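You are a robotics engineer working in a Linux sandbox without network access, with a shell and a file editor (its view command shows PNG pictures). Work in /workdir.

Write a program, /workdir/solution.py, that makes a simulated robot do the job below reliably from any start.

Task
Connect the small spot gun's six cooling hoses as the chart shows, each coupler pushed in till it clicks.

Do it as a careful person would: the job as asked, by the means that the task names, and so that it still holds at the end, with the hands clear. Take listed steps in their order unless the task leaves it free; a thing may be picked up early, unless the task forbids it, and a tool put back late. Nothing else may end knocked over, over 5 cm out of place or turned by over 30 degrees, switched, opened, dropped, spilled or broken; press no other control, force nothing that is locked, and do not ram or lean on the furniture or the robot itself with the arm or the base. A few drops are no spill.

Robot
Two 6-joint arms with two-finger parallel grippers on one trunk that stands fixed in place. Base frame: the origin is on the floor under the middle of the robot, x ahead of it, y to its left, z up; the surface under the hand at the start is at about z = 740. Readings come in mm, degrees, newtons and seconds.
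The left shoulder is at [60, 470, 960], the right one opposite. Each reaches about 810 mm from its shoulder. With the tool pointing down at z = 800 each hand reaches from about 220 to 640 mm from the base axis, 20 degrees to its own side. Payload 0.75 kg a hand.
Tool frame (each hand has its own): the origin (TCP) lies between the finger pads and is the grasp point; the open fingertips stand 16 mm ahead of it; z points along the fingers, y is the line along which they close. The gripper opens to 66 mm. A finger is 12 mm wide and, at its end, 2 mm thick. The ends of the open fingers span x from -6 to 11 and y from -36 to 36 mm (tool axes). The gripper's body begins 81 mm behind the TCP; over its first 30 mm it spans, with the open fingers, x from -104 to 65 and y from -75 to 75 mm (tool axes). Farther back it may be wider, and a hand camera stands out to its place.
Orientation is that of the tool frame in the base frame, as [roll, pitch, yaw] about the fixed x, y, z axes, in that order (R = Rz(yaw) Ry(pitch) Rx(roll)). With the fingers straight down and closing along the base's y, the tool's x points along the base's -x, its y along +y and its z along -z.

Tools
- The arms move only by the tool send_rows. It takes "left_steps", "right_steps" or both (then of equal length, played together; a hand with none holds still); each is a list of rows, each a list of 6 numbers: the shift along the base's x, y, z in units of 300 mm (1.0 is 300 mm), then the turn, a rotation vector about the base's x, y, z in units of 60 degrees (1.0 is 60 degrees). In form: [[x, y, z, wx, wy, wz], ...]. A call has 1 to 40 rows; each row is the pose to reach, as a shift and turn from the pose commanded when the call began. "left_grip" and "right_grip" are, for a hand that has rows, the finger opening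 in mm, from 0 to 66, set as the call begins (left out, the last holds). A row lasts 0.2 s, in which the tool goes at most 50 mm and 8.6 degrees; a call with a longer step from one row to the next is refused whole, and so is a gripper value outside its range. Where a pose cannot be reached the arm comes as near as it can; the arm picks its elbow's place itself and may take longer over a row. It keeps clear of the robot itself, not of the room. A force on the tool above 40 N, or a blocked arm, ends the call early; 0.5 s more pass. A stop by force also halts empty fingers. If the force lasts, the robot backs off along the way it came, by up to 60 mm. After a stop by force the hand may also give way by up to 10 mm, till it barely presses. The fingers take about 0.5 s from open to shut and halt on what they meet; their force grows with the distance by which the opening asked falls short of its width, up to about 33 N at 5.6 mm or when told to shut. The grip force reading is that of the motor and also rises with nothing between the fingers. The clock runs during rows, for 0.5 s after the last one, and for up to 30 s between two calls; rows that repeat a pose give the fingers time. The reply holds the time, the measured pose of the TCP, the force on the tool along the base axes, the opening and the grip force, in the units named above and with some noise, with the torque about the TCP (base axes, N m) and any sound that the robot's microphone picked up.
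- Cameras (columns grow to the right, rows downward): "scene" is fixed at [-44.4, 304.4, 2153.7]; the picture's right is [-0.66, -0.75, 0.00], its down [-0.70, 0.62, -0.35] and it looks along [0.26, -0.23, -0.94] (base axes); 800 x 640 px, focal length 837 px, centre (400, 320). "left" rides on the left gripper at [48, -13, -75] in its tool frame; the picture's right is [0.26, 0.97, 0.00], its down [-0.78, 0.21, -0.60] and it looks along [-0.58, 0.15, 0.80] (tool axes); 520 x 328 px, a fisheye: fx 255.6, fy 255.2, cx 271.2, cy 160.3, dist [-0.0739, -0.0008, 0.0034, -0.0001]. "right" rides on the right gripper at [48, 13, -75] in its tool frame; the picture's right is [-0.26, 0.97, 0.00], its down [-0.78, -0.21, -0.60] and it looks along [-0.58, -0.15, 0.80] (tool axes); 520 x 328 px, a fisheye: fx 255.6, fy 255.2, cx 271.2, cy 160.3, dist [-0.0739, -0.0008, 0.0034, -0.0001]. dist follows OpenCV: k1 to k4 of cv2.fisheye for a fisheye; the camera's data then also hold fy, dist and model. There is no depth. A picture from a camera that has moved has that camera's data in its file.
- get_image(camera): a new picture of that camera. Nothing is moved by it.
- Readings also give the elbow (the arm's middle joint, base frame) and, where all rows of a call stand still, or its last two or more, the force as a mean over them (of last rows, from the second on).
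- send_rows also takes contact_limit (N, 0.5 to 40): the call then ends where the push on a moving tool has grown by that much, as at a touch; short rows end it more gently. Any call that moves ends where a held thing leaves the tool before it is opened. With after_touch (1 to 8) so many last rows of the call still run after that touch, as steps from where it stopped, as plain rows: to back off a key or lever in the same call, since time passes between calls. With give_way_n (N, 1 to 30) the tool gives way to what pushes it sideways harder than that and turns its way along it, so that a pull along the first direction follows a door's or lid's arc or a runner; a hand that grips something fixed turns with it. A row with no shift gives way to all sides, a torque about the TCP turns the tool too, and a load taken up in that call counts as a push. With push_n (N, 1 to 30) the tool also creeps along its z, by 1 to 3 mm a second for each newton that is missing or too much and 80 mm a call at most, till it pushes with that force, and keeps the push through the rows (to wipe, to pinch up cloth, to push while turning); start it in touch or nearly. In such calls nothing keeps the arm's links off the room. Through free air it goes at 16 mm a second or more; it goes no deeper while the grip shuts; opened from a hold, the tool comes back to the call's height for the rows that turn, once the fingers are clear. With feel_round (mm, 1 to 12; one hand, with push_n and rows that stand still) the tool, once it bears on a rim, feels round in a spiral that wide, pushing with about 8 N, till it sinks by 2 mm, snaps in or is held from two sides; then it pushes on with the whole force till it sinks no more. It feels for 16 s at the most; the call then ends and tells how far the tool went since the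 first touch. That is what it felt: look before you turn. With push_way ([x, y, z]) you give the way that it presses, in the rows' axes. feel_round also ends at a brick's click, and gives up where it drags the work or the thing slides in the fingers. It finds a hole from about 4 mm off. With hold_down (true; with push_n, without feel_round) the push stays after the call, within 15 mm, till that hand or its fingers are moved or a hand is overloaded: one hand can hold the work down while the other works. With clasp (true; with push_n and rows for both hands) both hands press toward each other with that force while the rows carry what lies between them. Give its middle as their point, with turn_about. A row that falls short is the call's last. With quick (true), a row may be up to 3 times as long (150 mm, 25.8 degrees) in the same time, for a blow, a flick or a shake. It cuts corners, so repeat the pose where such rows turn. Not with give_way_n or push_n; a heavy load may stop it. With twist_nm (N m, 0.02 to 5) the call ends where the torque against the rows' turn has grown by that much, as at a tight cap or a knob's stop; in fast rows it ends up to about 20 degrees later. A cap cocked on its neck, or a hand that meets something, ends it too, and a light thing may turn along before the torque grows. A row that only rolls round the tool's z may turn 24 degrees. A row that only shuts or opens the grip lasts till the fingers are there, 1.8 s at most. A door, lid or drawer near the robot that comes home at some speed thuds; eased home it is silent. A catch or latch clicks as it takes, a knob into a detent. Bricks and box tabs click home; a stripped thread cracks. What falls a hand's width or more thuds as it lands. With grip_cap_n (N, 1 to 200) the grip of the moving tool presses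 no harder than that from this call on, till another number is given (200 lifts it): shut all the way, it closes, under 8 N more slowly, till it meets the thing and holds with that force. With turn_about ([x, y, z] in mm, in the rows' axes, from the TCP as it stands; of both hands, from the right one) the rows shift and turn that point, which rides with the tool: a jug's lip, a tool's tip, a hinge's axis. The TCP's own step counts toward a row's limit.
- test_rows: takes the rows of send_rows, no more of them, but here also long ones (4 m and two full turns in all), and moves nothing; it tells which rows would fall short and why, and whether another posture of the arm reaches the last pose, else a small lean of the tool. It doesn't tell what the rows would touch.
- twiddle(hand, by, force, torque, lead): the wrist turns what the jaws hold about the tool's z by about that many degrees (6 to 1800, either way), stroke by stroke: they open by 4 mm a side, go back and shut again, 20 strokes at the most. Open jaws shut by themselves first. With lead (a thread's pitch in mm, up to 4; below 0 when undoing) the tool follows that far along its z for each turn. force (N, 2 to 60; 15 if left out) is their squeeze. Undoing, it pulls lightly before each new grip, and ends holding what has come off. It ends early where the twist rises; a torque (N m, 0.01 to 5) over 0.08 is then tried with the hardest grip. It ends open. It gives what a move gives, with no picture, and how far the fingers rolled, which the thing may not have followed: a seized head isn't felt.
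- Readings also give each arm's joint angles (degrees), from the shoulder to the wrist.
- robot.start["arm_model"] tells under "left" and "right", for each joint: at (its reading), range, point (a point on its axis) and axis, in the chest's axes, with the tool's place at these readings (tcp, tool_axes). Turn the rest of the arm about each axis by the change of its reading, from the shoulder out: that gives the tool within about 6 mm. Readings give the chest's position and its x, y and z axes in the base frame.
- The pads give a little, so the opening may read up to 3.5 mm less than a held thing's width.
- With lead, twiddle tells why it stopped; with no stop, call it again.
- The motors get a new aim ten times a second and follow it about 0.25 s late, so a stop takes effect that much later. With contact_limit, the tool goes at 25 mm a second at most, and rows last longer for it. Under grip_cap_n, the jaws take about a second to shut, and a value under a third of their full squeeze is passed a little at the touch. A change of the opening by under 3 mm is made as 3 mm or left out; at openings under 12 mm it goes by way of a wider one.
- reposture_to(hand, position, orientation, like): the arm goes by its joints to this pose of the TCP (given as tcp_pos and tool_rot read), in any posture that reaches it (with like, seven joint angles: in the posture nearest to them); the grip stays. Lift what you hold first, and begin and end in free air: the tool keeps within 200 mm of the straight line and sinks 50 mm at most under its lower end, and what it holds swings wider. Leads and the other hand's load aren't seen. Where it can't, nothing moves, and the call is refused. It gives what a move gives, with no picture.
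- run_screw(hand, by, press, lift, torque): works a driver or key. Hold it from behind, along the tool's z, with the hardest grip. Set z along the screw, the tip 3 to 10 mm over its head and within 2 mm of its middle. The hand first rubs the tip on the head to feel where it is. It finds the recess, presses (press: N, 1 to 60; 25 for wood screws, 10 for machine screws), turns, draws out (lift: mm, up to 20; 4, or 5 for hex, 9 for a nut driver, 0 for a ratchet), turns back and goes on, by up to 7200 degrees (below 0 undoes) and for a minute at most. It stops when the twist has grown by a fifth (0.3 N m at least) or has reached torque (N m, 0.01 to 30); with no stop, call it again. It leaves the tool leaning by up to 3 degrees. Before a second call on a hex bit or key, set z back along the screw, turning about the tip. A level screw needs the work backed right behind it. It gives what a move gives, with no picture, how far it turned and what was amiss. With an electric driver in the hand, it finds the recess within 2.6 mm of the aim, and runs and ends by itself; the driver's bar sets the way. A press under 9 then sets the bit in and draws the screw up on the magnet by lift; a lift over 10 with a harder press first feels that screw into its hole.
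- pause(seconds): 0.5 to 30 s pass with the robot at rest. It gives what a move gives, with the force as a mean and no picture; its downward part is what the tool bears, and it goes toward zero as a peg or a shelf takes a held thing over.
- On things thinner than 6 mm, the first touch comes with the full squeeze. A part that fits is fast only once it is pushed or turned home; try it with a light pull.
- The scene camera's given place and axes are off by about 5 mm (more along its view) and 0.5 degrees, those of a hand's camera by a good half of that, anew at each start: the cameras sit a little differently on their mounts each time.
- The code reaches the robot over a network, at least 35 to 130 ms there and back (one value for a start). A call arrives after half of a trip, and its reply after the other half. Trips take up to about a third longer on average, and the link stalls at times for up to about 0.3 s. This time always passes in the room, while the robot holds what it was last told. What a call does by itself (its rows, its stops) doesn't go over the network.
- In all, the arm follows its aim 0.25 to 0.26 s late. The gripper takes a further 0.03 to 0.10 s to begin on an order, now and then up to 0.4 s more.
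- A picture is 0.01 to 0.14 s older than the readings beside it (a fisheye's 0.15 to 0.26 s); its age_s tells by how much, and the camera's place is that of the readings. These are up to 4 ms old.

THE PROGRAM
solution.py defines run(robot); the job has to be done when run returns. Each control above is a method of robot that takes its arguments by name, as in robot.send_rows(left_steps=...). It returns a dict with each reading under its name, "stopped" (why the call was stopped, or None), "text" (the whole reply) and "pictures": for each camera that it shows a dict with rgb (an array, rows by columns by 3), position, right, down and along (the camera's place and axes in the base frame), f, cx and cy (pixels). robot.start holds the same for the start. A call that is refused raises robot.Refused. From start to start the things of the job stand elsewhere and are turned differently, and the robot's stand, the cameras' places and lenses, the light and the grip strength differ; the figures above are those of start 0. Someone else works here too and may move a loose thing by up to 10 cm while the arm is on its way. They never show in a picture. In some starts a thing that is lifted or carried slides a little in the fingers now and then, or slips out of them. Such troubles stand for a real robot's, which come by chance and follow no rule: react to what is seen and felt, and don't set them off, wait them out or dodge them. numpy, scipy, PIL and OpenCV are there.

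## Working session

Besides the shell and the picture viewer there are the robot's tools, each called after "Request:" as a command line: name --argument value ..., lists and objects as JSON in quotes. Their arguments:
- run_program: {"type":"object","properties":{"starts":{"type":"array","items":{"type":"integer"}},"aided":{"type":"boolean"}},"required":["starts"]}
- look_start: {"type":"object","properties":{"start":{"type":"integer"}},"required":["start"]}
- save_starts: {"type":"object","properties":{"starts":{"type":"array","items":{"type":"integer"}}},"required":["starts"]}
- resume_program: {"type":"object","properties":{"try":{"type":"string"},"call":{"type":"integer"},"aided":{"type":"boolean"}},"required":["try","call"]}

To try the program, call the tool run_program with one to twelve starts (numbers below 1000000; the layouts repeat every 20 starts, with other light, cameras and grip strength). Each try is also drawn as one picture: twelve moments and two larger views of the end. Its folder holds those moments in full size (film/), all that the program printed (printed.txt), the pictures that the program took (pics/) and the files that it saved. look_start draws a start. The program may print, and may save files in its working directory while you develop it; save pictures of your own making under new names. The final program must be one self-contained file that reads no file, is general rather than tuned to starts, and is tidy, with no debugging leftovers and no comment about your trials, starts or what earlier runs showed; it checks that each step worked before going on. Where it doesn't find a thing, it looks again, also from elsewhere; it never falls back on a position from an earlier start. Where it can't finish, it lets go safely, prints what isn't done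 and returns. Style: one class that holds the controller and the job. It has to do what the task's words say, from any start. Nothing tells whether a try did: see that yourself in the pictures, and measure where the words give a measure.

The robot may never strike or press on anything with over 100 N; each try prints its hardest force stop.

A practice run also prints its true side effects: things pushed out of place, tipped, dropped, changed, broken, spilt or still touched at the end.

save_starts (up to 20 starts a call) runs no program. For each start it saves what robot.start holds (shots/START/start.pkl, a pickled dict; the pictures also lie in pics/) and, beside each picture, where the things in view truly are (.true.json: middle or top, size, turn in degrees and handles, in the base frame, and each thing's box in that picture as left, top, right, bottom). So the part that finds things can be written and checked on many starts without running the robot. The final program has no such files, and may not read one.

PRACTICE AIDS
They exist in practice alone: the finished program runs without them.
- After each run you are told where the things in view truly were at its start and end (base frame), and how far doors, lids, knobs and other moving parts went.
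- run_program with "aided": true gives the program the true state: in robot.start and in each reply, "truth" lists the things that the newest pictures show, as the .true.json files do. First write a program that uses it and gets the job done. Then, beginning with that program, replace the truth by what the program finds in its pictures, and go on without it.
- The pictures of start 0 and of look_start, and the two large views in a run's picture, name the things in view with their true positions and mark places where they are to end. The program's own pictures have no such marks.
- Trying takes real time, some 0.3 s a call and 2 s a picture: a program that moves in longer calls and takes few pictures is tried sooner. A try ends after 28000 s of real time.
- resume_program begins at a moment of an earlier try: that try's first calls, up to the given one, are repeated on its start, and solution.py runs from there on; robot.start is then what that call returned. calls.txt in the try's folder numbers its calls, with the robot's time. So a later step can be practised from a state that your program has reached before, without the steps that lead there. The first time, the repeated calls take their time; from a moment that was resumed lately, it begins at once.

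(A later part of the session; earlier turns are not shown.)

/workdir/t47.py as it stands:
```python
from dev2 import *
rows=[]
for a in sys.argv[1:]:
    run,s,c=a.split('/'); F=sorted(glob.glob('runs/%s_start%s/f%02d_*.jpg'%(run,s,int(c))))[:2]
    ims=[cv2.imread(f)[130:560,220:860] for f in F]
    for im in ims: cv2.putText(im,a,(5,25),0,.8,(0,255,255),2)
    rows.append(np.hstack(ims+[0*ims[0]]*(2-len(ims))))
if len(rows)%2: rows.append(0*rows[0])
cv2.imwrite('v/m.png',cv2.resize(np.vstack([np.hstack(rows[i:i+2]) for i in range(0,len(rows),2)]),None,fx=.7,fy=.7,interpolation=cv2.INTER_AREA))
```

View /workdir/v/m.png

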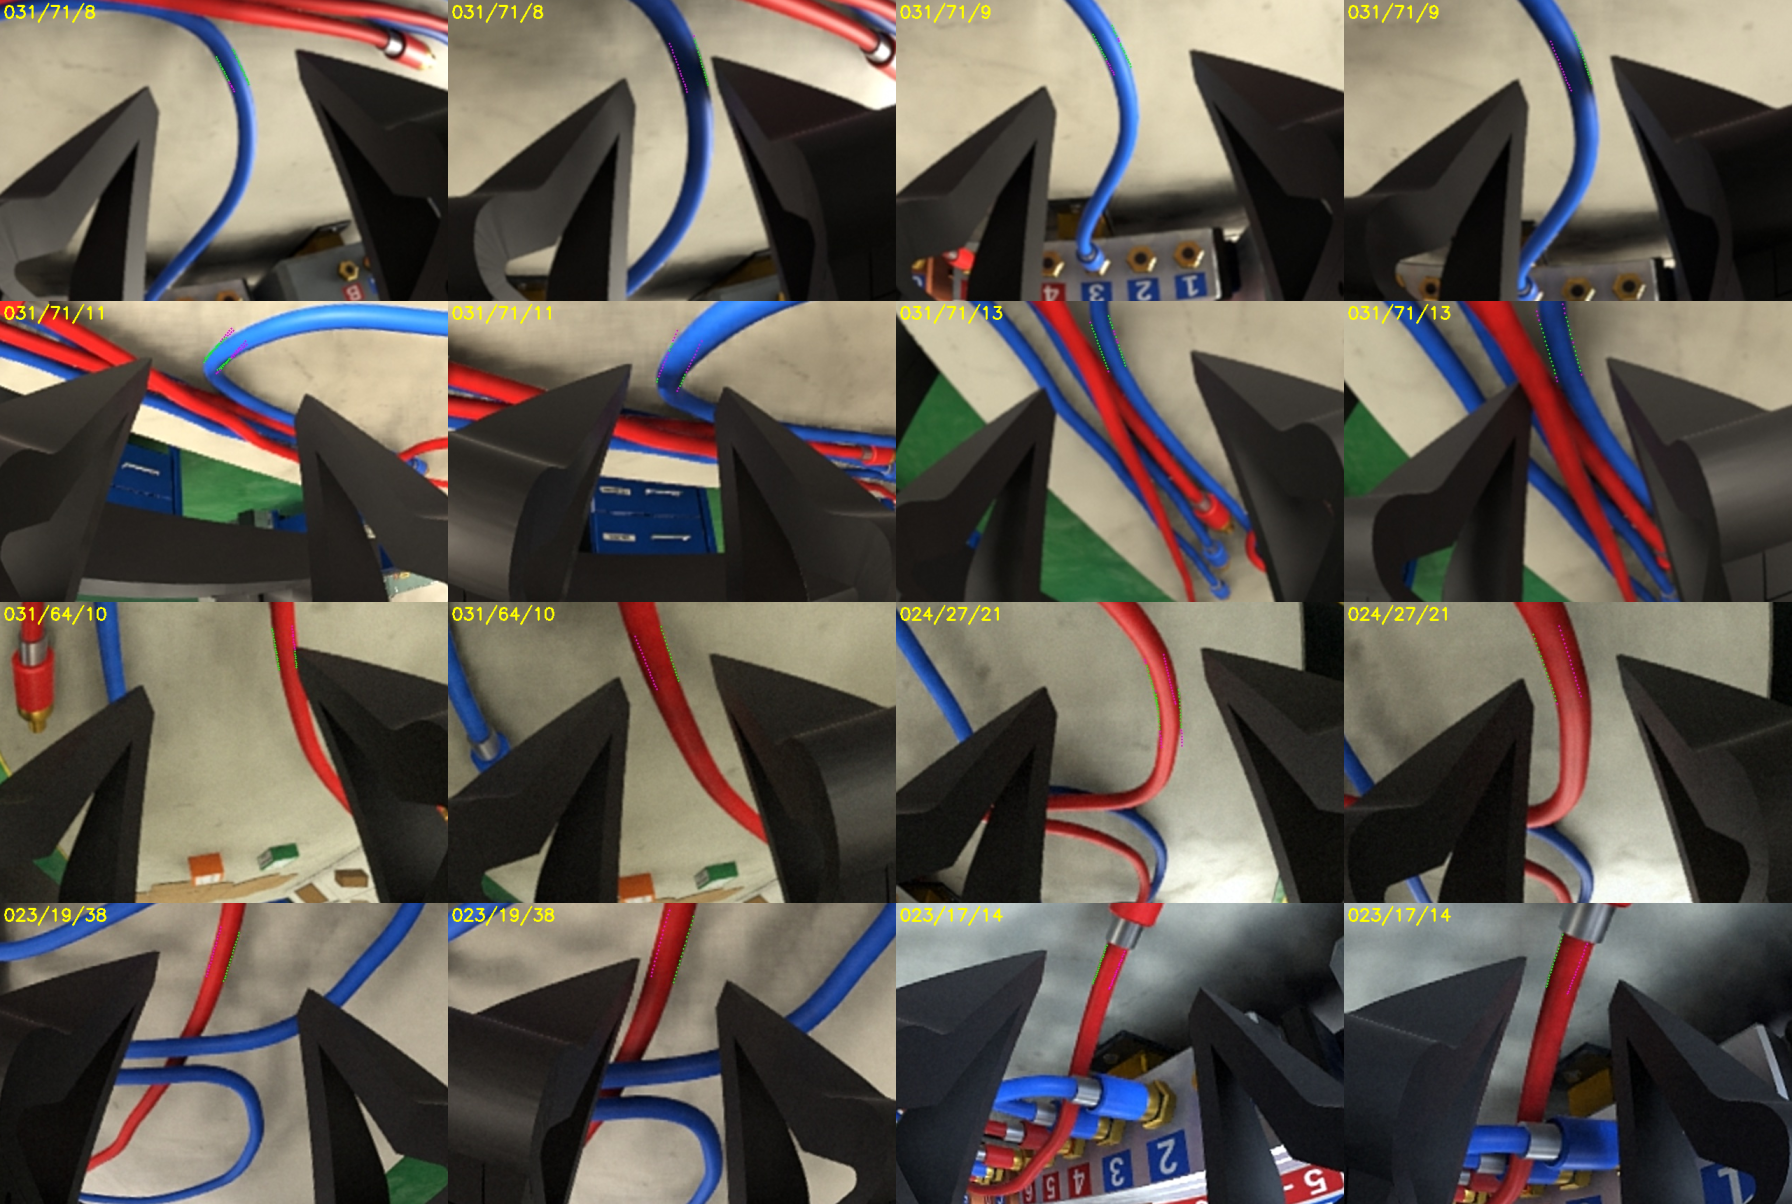

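```bash
cd /workdir && for a in 60:14 60:16 60:21 60:24 60:25 67:3 67:4 67:6 67:7 67:10 62:16; do s=${a%:*}; c=${a#*:}; awk "/^== $c /,/FAILED/" runs/031_start$s/dbg.txt | grep -v '^   ' | cut -c1-150 | sed "s/^==/$s/"| grep -v FAILED; done; python3 t47.py 031/60/14 031/60/16 031/60/21 031/60/24 031/67/3 031/67/6 031/67/10 031/62/16
```

```text
60 14 t=611 real=1026 211 right red (303,-174) yaw -92 end tilt 12 lean 0 -> D 0
  hover: reg [-17.7  -9.5  -6.1] 0.93 fit [-16.3  -3.5  -6.8] [ 0.  -1.  -1.8] clear 0.6
  near: fit [-14.4  -5.7  -5.5] [ 0.  -0.6 -1.5] 0.34
60 16 t=670 real=1189 236 right red (305,-179) yaw -97 end tilt 20 lean 0 -> D 0
  hover: reg [-21.7 -11.5  -6.1] 0.79 fit [-20.6  -4.6  -9.6] [-0.  -1.1  5.3] clear 0.48
  near: fit [-20.   -5.1  -7.6] [ 0.1 -2.   1.9] 0.32
60 21 t=860 real=1589 207 right red (292,162) yaw 84 end tilt 28 lean 0 -> 5 0
  hover: reg [ 4.3 20.5 -6.1] 0.79 fit [11.7 18.6  2.5] [-0.9 16.6 -5.1] clear 0.34
60 24 t=960 real=1786 -84 right red (208,151) yaw 97 end tilt 28 lean 20 -> 5 0
  hover: reg [ -4.9 -13.9  -7. ] 0.43 fit [-4.4  1.   6.4] [ 0.  -3.7  1.3] clear 0.83
60 25 t=981 real=1808 -50 right red (208,150) yaw 98 end tilt 28 lean 20 -> 5 0
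  hover: reg [ -6.9 -11.9  -7. ] 0.39 fit [-5.5  3.6  6.8] [ 0.1  6.9 -1.9] clear 0.49
67 3 t=156 real=278 188 right red (326,-143) yaw -109 end tilt 12 lean -10 -> D 0
  hover: reg [-2.8 -9.2 -4.9] 0.88 fit [-6.3 -7.7 -0.1] [-1.7 33.5 -3.1] clear 0.25
67 4 t=177 real=303 212 right red (325,-143) yaw -109 end tilt 12 lean 0 -> D 0
  hover: reg [ -2.8 -15.2  -4.9] 0.79 fit [-11.9 -17.5   4.5] [-1.2 27.2 -6.2] clear 0.23
67 6 t=234 real=383 214 right red (330,-106) yaw -96 end tilt 20 lean 0 -> D 0
  hover: reg [ 1.2 -3.2 -4.9] 0.8 fit [-2.8 -1.3 -8.8] [-0.  -1.4 -0. ] clear 0.13
67 7 t=253 real=402 227 right red (330,-106) yaw -96 end tilt 20 lean 0 -> D 0
  hover: reg [ 1.2 -3.2 -4.9] 0.8 fit [-0.4 -1.7 -8.9] [-0.  -0.9  3.4] clear 0.16
67 10 t=372 real=602 -87 right red (330,-318) yaw -80 end tilt 28 lean -10 -> D 0
  hover: reg [ -2.8 -23.2  -4.9] 0.85 fit [  0.2 -21.3  -7.4] [-0.  -0.3 -1.4] clear 0.4
  near: fit [  4.7 -19.4 -11.1] [-0.  -0.4 -1.6] 0.11
62 16 t=679 real=1390 -83 right blue (282,-155) yaw -94 end tilt 28 lean -20 -> 1 24
  hover: reg [ -4.5 -12.3  -2.3] 0.77 fit [-0.8 -5.   0.3] [-2.  24.9 -1.9] clear 0.51
  near: fit [-2.7 -0.5 -3.1] [-2.1 24.6 -2.4] 0.33
```

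View /workdir/v/m.png

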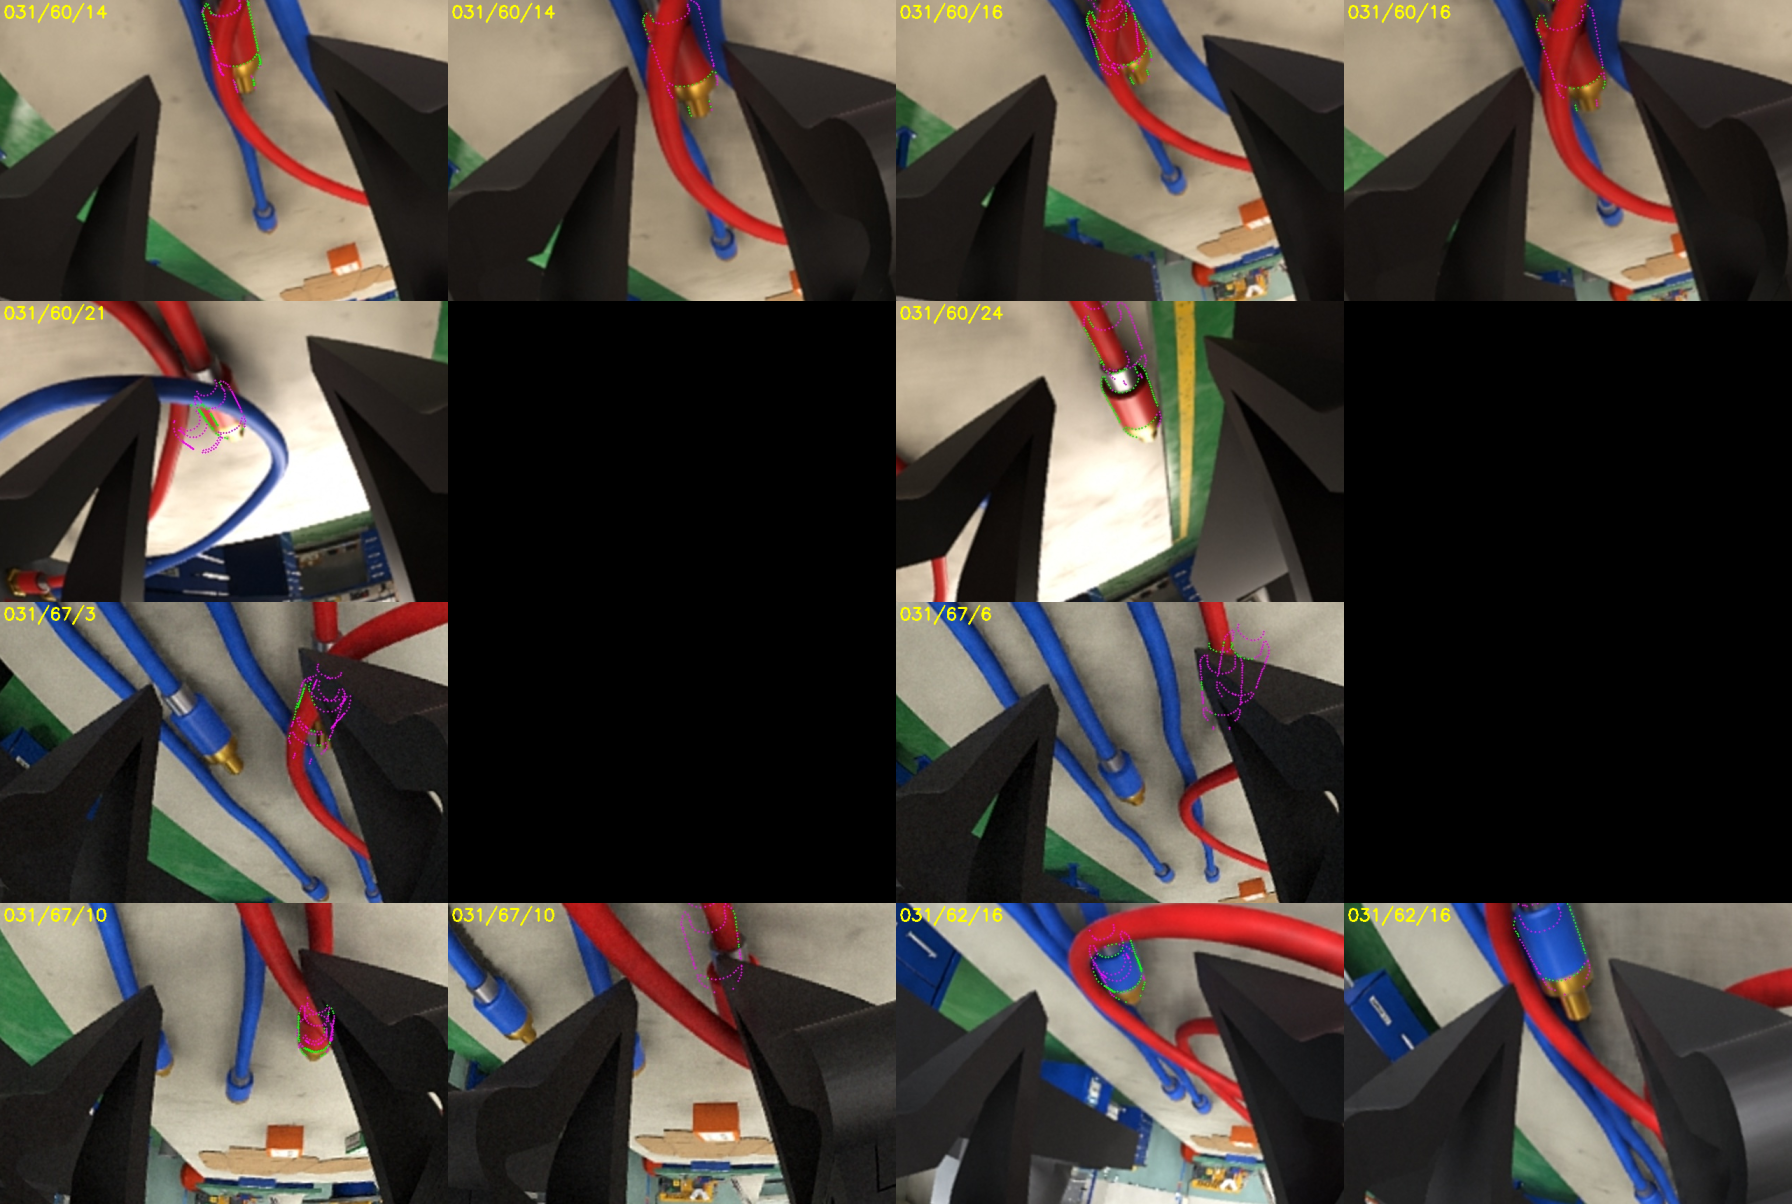

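```bash
cd /workdir && cat summ.py; grep -h '!!' runs/031_start*/dbg.txt | grep -v 'force on the tool passed' | cut -c1-170 | head -40; for a in 62:11 67:22 73:6 62:18 62:17 62:21 60:15 70:1 63:6 67:15 68:22; do s=${a%:*}; c=${a#*:}; awk "/^== $c /,/FAILED|^  blue/" runs/031_start$s/dbg.txt | grep -v '^   tip\|^   press\|^  blue' | cut -c1-150 | sed "s/^==/$s/"| grep -v FAILED | tail -9; done
```

```text
import sys,re,glob,os
for d in sorted(glob.glob('runs/%s_start*'%sys.argv[1]),key=lambda d:int(d.split('start')[-1])):
    if len(sys.argv)>2 and d.split('start')[-1] not in sys.argv[2:]: continue
    out=[];T=open(d+'/dbg.txt').read()
    for c in T.split('\n== ')[1:]:
        h=c.split('\n')[0];n=h.split()[0]
        m=re.search(r"real=\d+ (-?\d+) (.)\w+ (.)\w+ \((-?\d+),(-?\d+)\) yaw \S+ (\w+) .*-> (\S+)",h)
        if not m: out.append(n+':none');continue
        s='%s:%s%s%s>%s'%(n,m[2].upper(),m[3],'h'*(m[6]=='hose'),m[7])
        k=len(re.findall('press 1 ',c));s+='x%d'%k if k>1 else ''
        for key,f in (('lodged','L'),("robot's b",'b'),('thud','t'),('blocked','B'),('REFUSED','R')): s+=('!'+f)*(key in c)
        if 'force on' in c.split('sight')[0]: s+='!f'
        if 'FAILED' in c:
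            s+='['+('left' if 'left the tool' in c else 'plug' if k else 'sight' if 'sight' in c else 'grip' if 'width' in c else 'short' if ' at [' in c else 'look' if 'hover' in c else 'reach')+']'
        out.append(s)
    print(d.split('_')[-1],'OK' if 'All six' in T else 'FAIL',' '.join(out))
   !! 510.0 right ['heard: thud']
   !! 233.8 right ['stopped in row 10 (right hand): the held thing left the tool; the commanded pose is n']
   !! 441.0 right ["w 1: the arm would meet the robot's body; short by 14.0 mm and 1.0 degrees)"]
   !! 441.8 right ["w 1: the arm would meet the robot's body; short by 15.0 mm and 0.0 degrees)"]
   !! 442.5 right ["w 1: the arm would meet the robot's body; short by 14.0 mm and 0.0 degrees)"]
   !! 451.5 right ["w 1: the arm would meet the robot's body; short by 11.0 mm and 1.0 degrees)"]
   !! 452.3 right ["w 1: the arm would meet the robot's body; short by 15.0 mm and 1.0 degrees)"]
   !! 453.0 right ["w 1: the arm would meet the robot's body; short by 15.0 mm and 1.0 degrees)"]
   !! 756.1 right ["ow 1: the arm would meet the robot's body; short by 6.0 mm and 1.0 degrees)"]
   !! 758.1 right ["ow 1: the arm would meet the robot's body; short by 3.0 mm and 2.0 degrees)"]
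   !! 636.8 right ["ow 3: the arm would meet the robot's body; short by 5.0 mm and 0.0 degrees)"]
   !! 602.4 left ['stopped in row 7 (left hand): the held thing left the tool; the commanded pose is now']
   !! 858.0 right ['heard: pop']
   !! 645.6 right ["ow 2: the arm would meet the robot's body; short by 6.0 mm and 1.0 degrees)"]
   !! 646.3 right ["w 1: the arm would meet the robot's body; short by 16.0 mm and 2.0 degrees)"]
   !! 647.1 right ["w 1: the arm would meet the robot's body; short by 17.0 mm and 1.0 degrees)"]
   !! 647.9 right ["w 1: the arm would meet the robot's body; short by 17.0 mm and 1.0 degrees)"]
   !! 649.8 right ["ow 1: the arm would meet the robot's body; short by 7.0 mm and 1.0 degrees)"]
   !! 950.9 left ['stopped in row 9 (left hand): the held thing left the tool; the commanded pose is now']
   !! 971.7 right [" 26: the arm would meet the robot's body; short by 13.0 mm and 0.0 degrees)"]
   !! 771.9 left ["rm can't take that pose from this posture; short by 0.0 mm and 4.0 degrees)"]
   !! 489.9 right ['heard: thud, thud']
   !! 604.6 right ["ow 1: the arm would meet the robot's body; short by 3.0 mm and 0.0 degrees)"]
   !! 605.4 right ["w 1: the arm would meet the robot's body; short by 10.0 mm and 1.0 degrees)"]
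   !! 301.8 right ["ow 4: the arm would meet the robot's body; short by 6.0 mm and 0.0 degrees)"]
   at [  0.4   0.2 -13.2] [11.3, 15.0, 11.4]
   at [  0.4  -0.7 -12.3] [6.3, 6.9, 21.7]
   at [-2.8  0.3 -1. ] [-8.0, -11.5, 4.7]
   at [-0.7  0.7 -1.5] [11.2, 10.6, -4.4]
   at [-0.5  0.5 -1.5] [10.7, 9.9, -2.3]
   at [-0.5  0.5 -1.5] [-1.4, -4.4, 7.8]
   room 10 [ 1.  -0.1  0. ] 1.5
  width 15.6 32.9
  sight: slip [ 6.7 -0.1  1.3] [-0.   0.6 -1.4] 0.64 socket [-2.1 -2.5 -1.2] [-0.1 -0.4  0.1] 72 tip [-15.7  -0.1  10.4]
67 22 t=879 real=1676 -83 right red (326,97) yaw 92 end tilt 20 lean 0 -> 5 0
  hover: reg [ 0.7  2.4 -1.8] 0.85 fit [ 1.   0.6 -4.3] [0.  0.8 0.8] clear 0.42
  near: fit [ 1.1  2.1 -2.5] [0.  1.4 2.3] 0.37
   at [ 0.1 -0.5 -5.9] [-11.7, -22.0, 3.8]
   at [-1.9 -0.3 -1.9] [-9.9, -19.2, 4.6]
   at [3.1 1.3 2.8] [5.9, 9.1, 1.2]
  width 15.6 32.3
  sight: slip [-3.9 -0.2  4.7] [-0.  15.7 -0.6] 0.61 socket [-1.5 -6.1 -2.2] [-0.  -0.1  0.2] 81 tip [-26.   -0.9   8.6]
73 6 t=241 real=441 227 left blue (277,350) yaw 84 end tilt 12 lean 0 -> A 0
  hover: reg [-14.4  -5.6  -4.7] 0.96 fit [-14.6  -6.   -7.1] [ 0.  -0.7 -0.7] clear 0.81
  near: fit [-12.1  -3.9  -5.2] [ 0.  -0.3 -0.8] 0.8
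   at [ 0.1  0.8 -7.1] [1.7, -3.4, 6.5]
   at [-0.  -0.2 -2.3] [1.4, -5.2, 6.0]
   at [ 0.3 -0.2 -0.1] [3.7, -5.1, 9.2]
  width 15.6 31.7
  sight: slip [ 0.2  0.1 -2. ] [  0.  -12.7   1.1] 0.65 socket [-7.9 -8.  -0.4] [-0.6 -0.4  0. ] 73 tip [-25.7   2.4  16.9]
  sight: slip [ 0.8  0.4 -2.2] [  0.1 -14.3   0.7] 0.67 socket [ -9.1 -10.9   0.8] [-0.5  0.   0.2] 61 tip [-12.4   3.6  -1. ]
  sight: slip [ 3.6 -0.2 -3.6] [-0.1  8.4  2.1] 0.41 socket [-1.5 -2.7 -3.4] [-0.1 -0.1 -0.3] 100 tip [-10.5   1.5  -9.5]
   !! 767.9 right ['stopped in row 2 (right hand): the force on the tool passed its limit at 40 N (the re']
   !! 769.7 right ['stopped in row 2 (right hand): the force on the tool passed its limit at 40 N (the re']
   !! 770.8 right ['stopped in row 3 (right hand): the force on the tool passed its limit at 40 N (the re']
   !! 772.0 right ['stopped in row 2 (right hand): the force on the tool passed its limit at 40 N (the re']
   !! 773.0 right ['stopped in row 3 (right hand): the force on the tool passed its limit at 40 N (the re']
   !! 774.1 right ['stopped in row 2 (right hand): the force on the tool passed its limit at 40 N (the re']
   !! 775.2 right ['stopped in row 3 (right hand): the force on the tool passed its limit at 40 N (the re']
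  lodged [3.1 2.4 2.1] 0.11
62 17 t=701 real=1419 -66 left blue (282,-155) yaw -96 end tilt 28 lean 0 -> 1 0
  hover: reg [ -1.8 -21.8  -3.5] 0.9 fit [ -1.7 -18.3  -5.7] [ 0.  -1.2 -1.2] clear 0.39
  near: fit [  1.6 -15.6  -1.5] [ 0.  -3.9 -3.4] 0.45
   at [-0.   0.7 -6.8] [3.4, -7.1, 4.2]
   at [-3.   1.8 -4.1] [-9.5, 24.5, 7.6]
   at [-4.3  1.3 -3. ] [-10.0, 21.9, 8.5]
   at [-2.4  0.2 -2.3] [-2.4, 7.7, 8.8]
  width 6.2 33.6
62 21 t=880 real=1916 -84 right blue (252,69) yaw 92 end tilt 28 lean 20 -> 3 0
  hover: reg [ 1.1  1.5 -1.9] 0.81 fit [-0.3  3.4 -4.4] [-0.  -1.2 -1.9] clear 0.73
  near: fit [ 0.3  2.9 -4.2] [-0.  -1.4 -1.5] 0.64
   at [-0.4 -0.6 -7.8] [-7.3, -12.1, 5.1]
   at [-0.2 -0.4 -1.7] [-7.5, -14.5, 4.6]
   at [-0.2  1.4 -1. ] [-5.4, -8.6, 4.6]
  width 7.4 32.7
  near: fit [-7.1 -3.8 -2.5] [-0.   0.2  3.3] 0.38
   at [-0.5  0.  -9.2] [1.4, -7.0, 7.5]
   at [-0.  -0.9 -8.1] [1.4, -7.7, 15.6]
   at [ 0.1 -0.9 -7.7] [-3.9, 2.6, 22.8]
   at [-3.3 -0.2 -3.4] [-1.2, 11.3, 11.0]
   at [-2.2 -0.6 -2.8] [0.4, 8.6, 16.7]
   at [-1.8 -0.5 -2.2] [6.6, -2.0, 24.4]
   room 10 [-1. -0.  0.] 2.2
  width 20.3 32.4
70 1 t=55 real=69 344 left blue (469,186) yaw 68 end tilt 0 lean -35 flip -> ~ (233,177) yaw 99
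  hover: reg [ -3.8 -13.3   5.6] 0.93 fit [ -3.8 -13.7   3.1] [0.  2.3 3.2] clear 0.74
  near: fit [ -4.6 -12.7   0.8] [-0.   3.3  3. ] 0.71
   at [ 0.2  1.6 -8.3] [-11.2, 6.2, 11.0]
   at [-0.   1.8 -3.9] [-13.1, 9.5, 15.0]
   at [-1.   2.  -2.4] [-19.6, 12.2, 20.5]
  width 0.0 23.9
63 6 t=215 real=363 360 right blue (484,20) yaw 56 end tilt 20 lean -24 -> ~ (279,100) yaw 89
  hover: reg [-8.8 20.3 -3.4] 0.75 fit [-14.8  15.5  -1.1] [ 0.  -0.3  4.4] clear 0.78
  near: fit [-15.1  13.5   0.6] [ 0.  -0.3  4.6] 0.75
   at [ 0.6  0.9 -7.5] [-11.0, -16.7, 4.8]
   at [-0.1 -0.4 -1.7] [-11.8, -18.6, 4.3]
   at [-0.3  0.1  0.5] [-12.1, -19.5, 3.7]
  width 15.4 32.4
   !! 233.8 right ['stopped in row 10 (right hand): the held thing left the tool; the commanded pose is n']
67 15 t=586 real=1001 -99 left blue (278,394) yaw 58 end tilt 20 lean 10 -> A 0
  hover: reg [ 5.6  4.8 -2.1] 0.91 fit [ 4.5  2.7 -3.6] [ 0.  -2.2  0.4] clear 0.87
  near: fit [ 4.1  2.2 -3.2] [ 0.  -2.6 -0.2] 0.79
   at [-0.6  0.7 -6.8] [2.8, -3.8, 6.8]
   at [ 0.2  0.1 -2.1] [3.8, -3.2, 6.1]
   at [ 0.6  0.7 -0.1] [1.2, -3.2, 10.2]
  width 15.4 33.0
   !! 602.4 left ['stopped in row 7 (left hand): the held thing left the tool; the commanded pose is now']
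68 22 t=930 real=1898 237 left red (319,-25) yaw -107 end tilt 20 lean 0 -> ~ (317,-117) yaw -85
  hover: reg [-15.6 -18.7  -3. ] 0.83 fit [-16.1 -14.6  -2.2] [ 0.  -3.6 -2. ] clear 0.83
  near: fit [-16.1 -14.9  -1.4] [-0.  -4.  -2.1] 0.83
   at [-0.9  1.7 -8.4] [-3.3, 5.2, 5.0]
   at [ 0.4 -0.2 -2.1] [-7.7, 13.5, 4.2]
   at [-1.1 -1.7 -0.6] [-5.3, 9.3, 4.8]
  width 15.5 30.3
   !! 950.9 left ['stopped in row 9 (left hand): the held thing left the tool; the commanded pose is now']
```

```bash
cd /workdir && wc -l main.py && sed -n 1,420p main.py
```

```text
1529 main.py
"""Connects the spot gun's six cooling hoses as its chart shows.

The scene camera finds the gun and traces the hoses. One coupler at a time is then picked up and
pushed into its socket, guided by the camera of the hand that holds it. Lengths are in mm, angles in
degrees, and poses are 4 x 4 matrices in the base frame.
"""
import itertools
from collections import namedtuple
from functools import partial, reduce
from operator import itemgetter

import cv2
import numpy as np
from numpy.linalg import inv, norm
from scipy.spatial import KDTree
from scipy.spatial.transform import Rotation as Rot

EX, EY, EZ = np.eye(3)
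HANDS = ('left', 'right')

# The chart: the two sockets of each hose, the left one first.
CHART = {'blue': ['A1', '2C', '3E'], 'red': ['B4', '5D', '6F']}
PAIRS = [pair for pairs in CHART.values() for pair in pairs]
COLOUR = {name: colour for colour, pairs in CHART.items() for name in ''.join(pairs)}
PARTNER = {a: b for pair in PAIRS for a, b in (pair, pair[::-1])}

# The gun's frame lies in the mouth of socket 1, with x into the socket and z up.
SOCKET_Y = dict(zip('AB123456CDEF', (166, 130, 0, -36, -72, -108, -144, -180, -245, -281, -374, -410)))
BORE_RADIUS, LABEL = 4.9, np.array([7.5, 0, 25.2])
GUN_BOXES = [((7, 130), (45, 250), (-24, 80)), ((7, 130), (-430, 45), (-22, 42)), ((70, 130), (-430, 45), (42, 85)),
             ((0, 7), (-420, 176), (-10, 10)), ((20, 130), (-400, 200), (-62, -22))]
TABLE_EDGE_X, TABLE_EDGE_Y, ROOM_END_Y = -297, 359, -560

# In the base frame: the robot's deck and an arm's foot, which the grippers must keep out of, and the heights of things.
DECK_BOXES = [((0, 179), (-1000, 1000), (0, 841)), ((0, 172), (410, 530), (0, 885)), ((0, 150), (385, 555), (0, 920))]
TABLE_Z, HOSE_Z, LYING_Z, SOCKET_Z = 740, 744.5, 748.5, 802
DRAG_Z, CARRY_Z, TRAVEL_Z = 774, 852, 930

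# A coupler's frame lies in the middle of its body, with x toward its tip. Parts: from, to, radius, surface.
NOTHING, TINT, BRASS, STEEL = range(4)
COUPLER = [(-31, -25, 4.5, TINT), (-25, -15, 5.6, STEEL), (-15, 7, 8.5, TINT), (7, 14, 8.5, BRASS),
           (14, 15, 8.2, TINT), (15, 29, 4.0, BRASS)]
TIP, SEATED, STUB, HOSE_LENGTH, LOOP_DEPTH, TRACE_STEP = 29, -15, 27, 446, 215, 5
LINKS, SPRINGINESS = 20, 500  # a hose as a chain from coupler to coupler; its stiffness over a coupler's friction

# In the tool's frame, with a finger's y counted from its pad: the finger's end as its camera sees it, and cross
# sections of fingers and gripper (z, least x, greatest x, greatest y).
FINGER_RIDGE, FINGER_TIP, FINGER_HEEL, FINGER_BACK = np.array(
    [[10.0, 9.1, 6.8], [8.3, .8, 19.4], [-1.7, .3, 18.1], [-8.7, 2.3, -.9]])
FINGER_SECTIONS = [(19.4, -2, 8.5, 2.5), (6.8, -6, 10, 9), (-6, -10, 11, 10), (-20, -13, 13, 14), (-34, -18, 15, 20),
                   (-48, -23, 20, 25), (-64, -28, 27, 28)]
BODY_SECTIONS = [(-68, 30, 65, 32), (-81, -40, 15, 75), (-81, -104, 65, 28), (-140, -45, 45, 45)]
LOOK_OPENING, GRASP_OPENING = 44, 26

# Ways to hold a thing: tilt back over the hose, lean to the side, and turn about the vertical.
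PLUG_GRIPS = list(itertools.product((20, 28, 12), (0, -10, 10, -20, 20), [0]))
SHIFT_GRIPS = list(itertools.product((20, 0), (0, -12, 12, -24, 24, -35, 35), (0, 180)))

# Pushes on a coupler in newtons, each with the depth that its tip must have reached before.
PUSHES = [(1, -9), (4, -9), (8, 1), (13, 6), (30, 7), (13, 7), (38, 7), (13, 7), (46, 7), (13, 7), (56, 7)]
PULLS = (13, 19, 26, 13, 33, 13, 40, 13, 48, 13, 56)

UPPER_ARM, FOREARM, HAND_LENGTH = 305.9, 300, 200
TOOL_IN_WRIST = np.column_stack([-EZ, EY, EX])
JOINT_RANGE = np.array([[-120, 10.5, 20, -120, 10, -168], [120, 175, 160, 120, 121, 168]])
DEAD_BAND = np.array([.14, 1.0, .33, .1, .22, .1])
STIFFNESS = np.array([220, 265, 227, 110, 110, 110])  # N m per radian

CHANNELS = {'red': (1, -2, .3), 'blue': (-.7, -.6, 1), 'brass': (.2, .8, -1), 'light': (.33, .33, .33)}

End = namedtuple('End', 'pose score socket')
Hose = namedtuple('Hose', 'colour shape ends doubt')
Trail = namedtuple('Trail', 'at yaw cost length parent sparse')
Edges = namedtuple('Edges', 'points along brighter channels')
Grasp = namedtuple('Grasp', 'hand colour thing on_hose held way_out seat')
Plan = namedtuple('Plan', 'cost grasp socket goal')


# Geometry

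def unit(v):
    return v / np.maximum(norm(v, axis=-1, keepdims=True), 1e-12)


def turn(rotvec):
    return Rot.from_rotvec(rotvec, degrees=True).as_matrix()


def rotvec(R):
    return Rot.from_matrix(R[..., :3, :3]).as_rotvec(degrees=True)


def pose(position=(0, 0, 0), rotation=np.eye(3)):
    T = np.tile(np.eye(4), np.shape(position)[:-1] + (1, 1))
    T[..., :3, :3], T[..., :3, 3] = rotation, position
    return T


def rolled(angle):
    return pose(rotation=turn(angle * EX))


def raised(T, height):
    return pose(np.maximum(T[..., :3, 3], [-np.inf, -np.inf, height]), T[..., :3, :3])


def apply(T, points):
    return np.asarray(points, float) @ T[:3, :3].T + T[:3, 3]


def heading(yaw, pitch=0):
    yaw, pitch = np.broadcast_arrays(np.radians(yaw), np.radians(pitch))
    return np.stack([np.cos(yaw) * np.cos(pitch), np.sin(yaw) * np.cos(pitch), np.sin(pitch)], -1)


def axes_along(yaw, pitch=0):
    return np.stack([heading(yaw, pitch), heading(yaw + 90), heading(yaw, pitch + 90)], -1)


def level_pose(position, yaw):
    return pose(position, axes_along(yaw))


def bearing(v):
    return np.degrees(np.arctan2(v[..., 1], v[..., 0]))


def wrap(angle):
    return (angle + 180) % 360 - 180


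def lattice(*axes):
    return np.stack(np.meshgrid(*axes, indexing='ij'), -1).reshape(-1, len(axes)).astype(float)


def span(reach, step):
    return np.arange(-round(reach / step), round(reach / step) + 1) * step


def excess(value, limit):
    return np.maximum(value - limit, 0)


def ranked(costs, count=20):
    """The indices of the least costs, the very least first."""
    return np.unravel_index(np.argsort(costs, None)[:count], costs.shape)


def resample(line, links):
    along = np.r_[0, norm(np.diff(line, axis=0), axis=1).cumsum()]
    return np.column_stack([np.interp(np.linspace(0, along[-1], links + 1), along, column) for column in line.T])


def box_distance(points, boxes):
    """How far each point lies outside the nearest box."""
    columns = np.moveaxis(points, -1, 0).astype(np.float32, order='C')
    return reduce(np.minimum, (reduce(np.maximum, (np.maximum(low - c, c - high) for c, (low, high) in zip(columns, box)))
                               for box in boxes))


# Arms

def joints_at(shoulder, T):
    """Waist, upper arm, elbow and the three wrist angles that put the tool at T."""
    wrist = T[..., :3, 3] - HAND_LENGTH * T[..., :3, 2] - shoulder
    reach = norm(wrist, axis=-1)
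    slope = np.degrees(np.arcsin(wrist[..., 2] / reach))
    up, down = (np.degrees(np.arccos(np.clip((a * a + reach ** 2 - b * b) / (2 * a * reach), -1, 1)))
                for a, b in ((UPPER_ARM, FOREARM), (FOREARM, UPPER_ARM)))
    M = axes_along(bearing(wrist), slope - down).swapaxes(-1, -2) @ T[..., :3, :3] @ TOOL_IN_WRIST.T
    hand = np.degrees([np.arctan2(M[..., 1, 0], -M[..., 2, 0]), np.arccos(np.clip(M[..., 0, 0], -1, 1)),
                       np.arctan2(M[..., 0, 1], M[..., 0, 2])])
    return np.stack([bearing(wrist), slope + up, up + down, *hand], -1)


def tool_at(shoulder, q):
    waist, upper, lower = q[..., 0], q[..., 1], q[..., 1] - q[..., 2]
    R = axes_along(waist, lower) @ Rot.from_euler('XYX', q[..., 3:], degrees=True).as_matrix() @ TOOL_IN_WRIST
    wrist = shoulder + UPPER_ARM * heading(waist, upper) + FOREARM * heading(waist, lower)
    return pose(wrist + HAND_LENGTH * R[..., 2], R)


def tool_yaw(shoulder, T):
    """The tool's yaw, counted through the range of the wrist."""
    waist = bearing(T[..., :3, 3] - HAND_LENGTH * T[..., :3, 2] - shoulder)
    return waist + wrap(bearing(T[..., :3, 1]) - 90 - waist)


def route(shoulder, poses, stride=28):
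    """Closely spaced tool poses on the straight lines from the first pose through the others."""
    legs = []
    for A, B in zip(poses, poses[1:]):
        spin = (tool_yaw(shoulder, B) - tool_yaw(shoulder, A)) * EZ
        rest, shift = rotvec(turn(-spin) @ B[:3, :3] @ A[:3, :3].T), (B - A)[:3, 3]
        count = int(max(norm(shift) / stride, (norm(spin) + norm(rest)) / 5)) + 1
        k = np.arange(1, count + 1)[:, None] / count
        legs.append(pose(A[:3, 3] + k * shift, turn(k * spin) @ turn(k * rest) @ A[:3, :3]))
    return np.concatenate(legs)


def strain(q):
    """Cost of an arm's posture: it grows near the joints' limits, and steeply beyond them."""
    beyond = np.maximum(JOINT_RANGE[0] - q, q - JOINT_RANGE[1])
    return .4 * excess(40, q[..., 2]) + .3 * excess(25, q[..., 4]) + 8 * excess(beyond, -1.5).sum(-1)


def holding(tilt, lean=0, flip=0, on_hose=False):
    """Pose of the tool in the frame of the thing that it holds, as deep as the table allows at that lean."""
    R, lean = turn(-tilt * EY) @ np.diag([-1, 1, -1]), np.radians(abs(lean))
    depth = (4 - 5 * np.sin(lean) if on_hose else 7.3 - 9 * np.sin(lean)) / np.cos(lean)
    return level_pose((0, 0, 0), flip) @ pose([-4.5, 0, -depth] - R @ (FINGER_TIP * [1, 0, 1]), R)


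def taking(things, grips, on_hose=False):
    """Poses of the tool that take each lying thing with each grip."""
    return things[..., None, :, :] @ [rolled(grip[1]) @ holding(*grip, on_hose) for grip in grips]


def hovering(tool):
    return tool @ pose([12, 0, -50])


def gripper_points(tools, opening):
    """Points on the gripper at each pose, nine to a cross section."""
    sections = [(z, low, high, y + opening / 2) for z, low, high, y in FINGER_SECTIONS] + BODY_SECTIONS
    points = np.vstack([lattice(np.linspace(low, high, 3), (-y, 0, y), [z]) for z, low, high, y in sections])
    return points @ tools[..., :3, :3].swapaxes(-1, -2) + tools[..., None, :3, 3]


# Hoses

def hose_from(colour, ends, path, doubt):
    """A hose by its traced path; an end that isn't seen is put where the path leads."""
    if len(ends) < 2:
        yaw = bearing(path[-1] - path[-4])
        ends = [ends[0], End(level_pose(path[-1] * [1, 1, 0] + STUB * heading(yaw) + LYING_Z * EZ, yaw), 0, None)]
    return Hose(colour, resample(np.vstack([ends[0].pose[:3, 3], path, ends[1].pose[:3, 3]]), LINKS), ends, doubt)


def reverse(hose):
    return hose._replace(shape=hose.shape[::-1], ends=hose.ends[::-1])


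def seats(hose):
    return {end.socket for end in hose.ends if end.socket}


def astray(hose, plugged):
    """Whether a hose sits in a socket that it can't stay in: its other end has gone, or must go, to a wrong one."""
    a, b = (end.socket for end in hose.ends)
    return bool(a) and b != PARTNER[a] and bool(b or PARTNER[a] in plugged)


def loop_depth(pair, points):
    """How deep points of the gun's frame lie within the loop that a hose makes between a pair of sockets."""
    left, right = (SOCKET_Y[name] for name in pair)
    aside = abs(2 * points[..., 1] - left - right) / (left - right + 20)
    return points[..., 0] + LOOP_DEPTH - 100 * aside ** 3


def crowd_of(hoses):
    """A search tree of points along the hoses and their couplers, and in the room below them."""
    coupler = np.vstack([lattice((-12, -4, 4, 10), (-4, 4), [4]), lattice((18, 25), [0], [0])])
    points = np.vstack([np.empty((0, 3))] + [resample(hose.shape, 5 * LINKS) for hose in hoses]
                       + [apply(end.pose, coupler) for hose in hoses for end in hose.ends])
    points = np.vstack([points - drop * EZ for drop in range(0, 70, 6)])
    return KDTree(points[points[:, 2] > TABLE_Z - 2])


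def dragged(hose, nodes, ways, released):
    """Where a hose comes to lie when each of these nodes is led along its way (x, y, turn).

    The hose is taken for a level elastic rod that rubs on the table with its couplers alone. Its state is the
    place of its first node and the angles of its links.
    """
    count, links, anchored = len(nodes), np.diff(hose.shape[:, :2], axis=0), bool(hose.ends[0].socket)
    lengths = .985 * norm(links, axis=1)
    rest = np.r_[hose.shape[0, :2], np.unwrap(np.radians(bearing(links)))]
    marks = np.column_stack([np.zeros(count), np.full(count, LINKS), nodes])
    levers = lengths * (marks[..., None] > np.arange(LINKS))
    one = np.eye(LINKS + 2)
    bends, gripped = np.diff(one[2:], axis=0), one[2 + np.minimum(nodes, LINKS - 1)]
    springs = SPRINGINESS * bends.T @ bends
    state = np.tile(rest, (count, 1))

    def directions(quarters=0):
        return heading(np.degrees(state[:, 2:]) + 90 * quarters)[..., :2]

    def places():
        return state[:, None, :2] + levers @ directions()

    stages = [(a + k * (b - a), True) for a, b in zip(ways, ways[1:]) for k in (.25, .5, .75, 1)]
    for aim, held in stages + [(ways[-1], not released)] * 4:
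        goal, slid = places(), np.full((count, 3), 10.)
        goal[:, 2] = aim[:, :2]
        turned = rest + gripped * np.radians(aim[:, 2:])
        clamps = 100 * SPRINGINESS * (held * gripped + anchored * one[2])
        drags = clamps + .01 * SPRINGINESS * one[2:].sum(0)
        for _ in range(4):
            grips = np.repeat([1, 1, 0] / np.maximum(slid, .1) + [10 * anchored, 0, 10 * held], 2, 1)
            J = np.concatenate([np.tile(np.eye(2), (count, 3, 1, 1)),
                                levers[:, :, None] * directions(1).swapaxes(1, 2)[:, None]], -1).reshape(count, 6, -1)
            pulls = J.swapaxes(1, 2) * grips[:, None]
            load = pulls @ (goal - places()).reshape(count, 6, 1) + (clamps * (turned - state) - state @ springs)[..., None]
            state = state + np.linalg.solve(pulls @ J + springs + drags[:, None] * one, load)[..., 0]
            slid = norm(places() - goal, axis=-1)
    flat = np.concatenate([state[:, None, :2], lengths[:, None] * directions()], 1).cumsum(1)
    return np.dstack([flat, np.full((count, LINKS + 1), LYING_Z)])


def link_yaws(shapes):
    return np.unwrap(bearing(np.diff(shapes, axis=-2)) % 360, period=360)


def winding(shapes, seat, name):
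    """The yaw of a hose's last end, counted from where it has to point in that socket to leave a plain loop."""
    yaw = link_yaws(shapes)[..., -1]
    return yaw - 360 * (SOCKET_Y[name] < SOCKET_Y[seat]) if seat else wrap(yaw)


# Pictures

def pixels(pic, points):
    x, y, z = np.moveaxis((points - pic['position']) @ np.transpose([pic['right'], pic['down'], pic['along']]), -1, 0)
    if pic.get('model') == 'fisheye':
        r = np.maximum(np.hypot(x, y), 1e-9)
        t = np.arctan2(r, z)
        scale = t * np.polyval([*pic['dist'][::-1], 1], t * t) / r
    else:
        scale = 1 / np.maximum(z, 1e-6)
    return np.stack([pic['f'] * x * scale + pic['cx'], pic.get('fy', pic['f']) * y * scale + pic['cy']], -1)


def carried(pic, T):
    """The picture with its camera's place and axes moved by T."""
    axes = {axis: T[:3, :3] @ pic[axis] for axis in ('right', 'down', 'along')}
    return dict(pic, position=apply(T, pic['position']), maps=None, **axes)


def in_picture(pic, uv):
    return ((uv > 1) & (uv < np.array(pic['rgb'].shape[1::-1]) - 2)).all(-1)


def sample(image, uv):
    flat = uv.reshape(-1, 2).astype(np.float32)
    padded = np.concatenate([flat, np.zeros((512 - len(flat) % 512, 2), np.float32)]).reshape(-1, 512, 2)
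    values = cv2.remap(image, padded, None, cv2.INTER_LINEAR, borderMode=cv2.BORDER_REPLICATE)
    return values.reshape((-1,) + image.shape[2:])[:len(flat)].reshape(uv.shape[:-1] + image.shape[2:])


def area(pic, points):
    """A map of the pixels that lie within the outline of these points."""
    outline = cv2.convexHull(pixels(pic, points).round().astype(np.int32))
    return cv2.fillConvexPoly(np.zeros(pic['rgb'].shape[:2], np.float32), outline, 1)


def colour_maps(pic):
    """How red, blue, brassy and dark each pixel is (0 to 1), with the table taken as white."""
    if not pic.get('maps'):
        rgb = pic['rgb'].astype(np.float32)
        uv = pixels(pic, lattice(np.arange(200, 520, 5), np.arange(-500, 500, 5), [TABLE_Z]))
        table = sample(rgb, uv[in_picture(pic, uv)])
        white = np.median(table[table.min(1) >= .7 * np.percentile(table.min(1), 85)], 0)
        r, g, b = np.moveaxis(rgb / white, -1, 0)
        maps = dict(red=(r - g - abs(g - b)) / .65, blue=(b - np.maximum(r, g)) / .52,
                    brass=(np.minimum(r, g) - b - np.maximum(r - g - .25, 0)) / .35,
                    dark=(.45 - np.maximum.reduce([r, g, b])) / .1)
        pic['maps'] = {name: np.clip(m, 0, 1) for name, m in maps.items()}
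    return pic['maps']


def seen(pic, name, points):
    """A colour map's values where the picture shows these points."""
    uv = pixels(pic, points)
    return sample(colour_maps(pic)[name], uv) * in_picture(pic, uv)


# The scene camera's view

def find_gun(pic):
    """Pose of the gun by its row of sockets and labels, and how well these fit."""
    def scores(places):
        total = 0
        for name, offset in SOCKET_Y.items():
            at = np.column_stack([places[:, :2], np.full(len(places), SOCKET_Z)]) + offset * heading(places[:, 2] + 90)
            for shift, weight in (((0, -7, 0), 1), ((0, 7, 0), 1), ((3, 0, 10), 1), ((0, 0, -8), 1),
                                  ((0, -18, 0), -2), ((0, 18, 0), -2)):
                total = total + weight * seen(pic, 'brass', at + shift)
            total = total + sum(seen(pic, COLOUR[name], at + LABEL + side * EY) for side in (-8, 8))
        return total / (4 * len(SOCKET_Y))

    coarse = lattice(np.arange(400, 660, 4), np.arange(-100, 350, 4), span(9, 1.5))
    fine = coarse[scores(coarse).argmax()] + lattice(span(5, .5), span(4, .5), span(1.5, .25))
    score = scores(fine)
    x, y, yaw = fine[score.argmax()]
    return level_pose([x, y, SOCKET_Z], yaw), score.max()


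def socket_pose(gun, name):
    return gun @ pose(SOCKET_Y[name] * EY)


def blank_gun(pic, gun):
    """Clears the gun out of the colour maps, and adds maps of all that may hide a hose, such as the table's edges."""
    maps = colour_maps(pic)
    cover = np.maximum(*(area(pic, apply(gun, np.vstack([lattice([0], ys, [-12]), lattice([8, 400], ys, [-20, top])])))
                         for ys, top in (((45, 250), 80), ((-428, 45), 42))))
    table = lattice(np.linspace(TABLE_EDGE_X, 300, 9), np.linspace(-800, TABLE_EDGE_Y, 9), [TABLE_Z - SOCKET_Z])
    beyond = 1.4 * (1 - area(pic, apply(gun, table)))
    for name in ('red', 'blue', 'brass'):
        maps[name] *= 1 - cover
    for colour, other in itertools.permutations(CHART):
        hiding = np.maximum.reduce([cover, beyond, maps[other], maps['brass'], maps['dark']])
        maps['over ' + colour] = cv2.dilate(hiding, np.ones((3, 3)))


def coupler_scores(pic, colour, places):
    """How well a lying coupler fits at each (x, y, yaw)."""
    centre = np.column_stack([places[:, :2], np.full(len(places), LYING_Z)])
    axis, side = heading(places[:, 2]), heading(places[:, 2] + 90)
```

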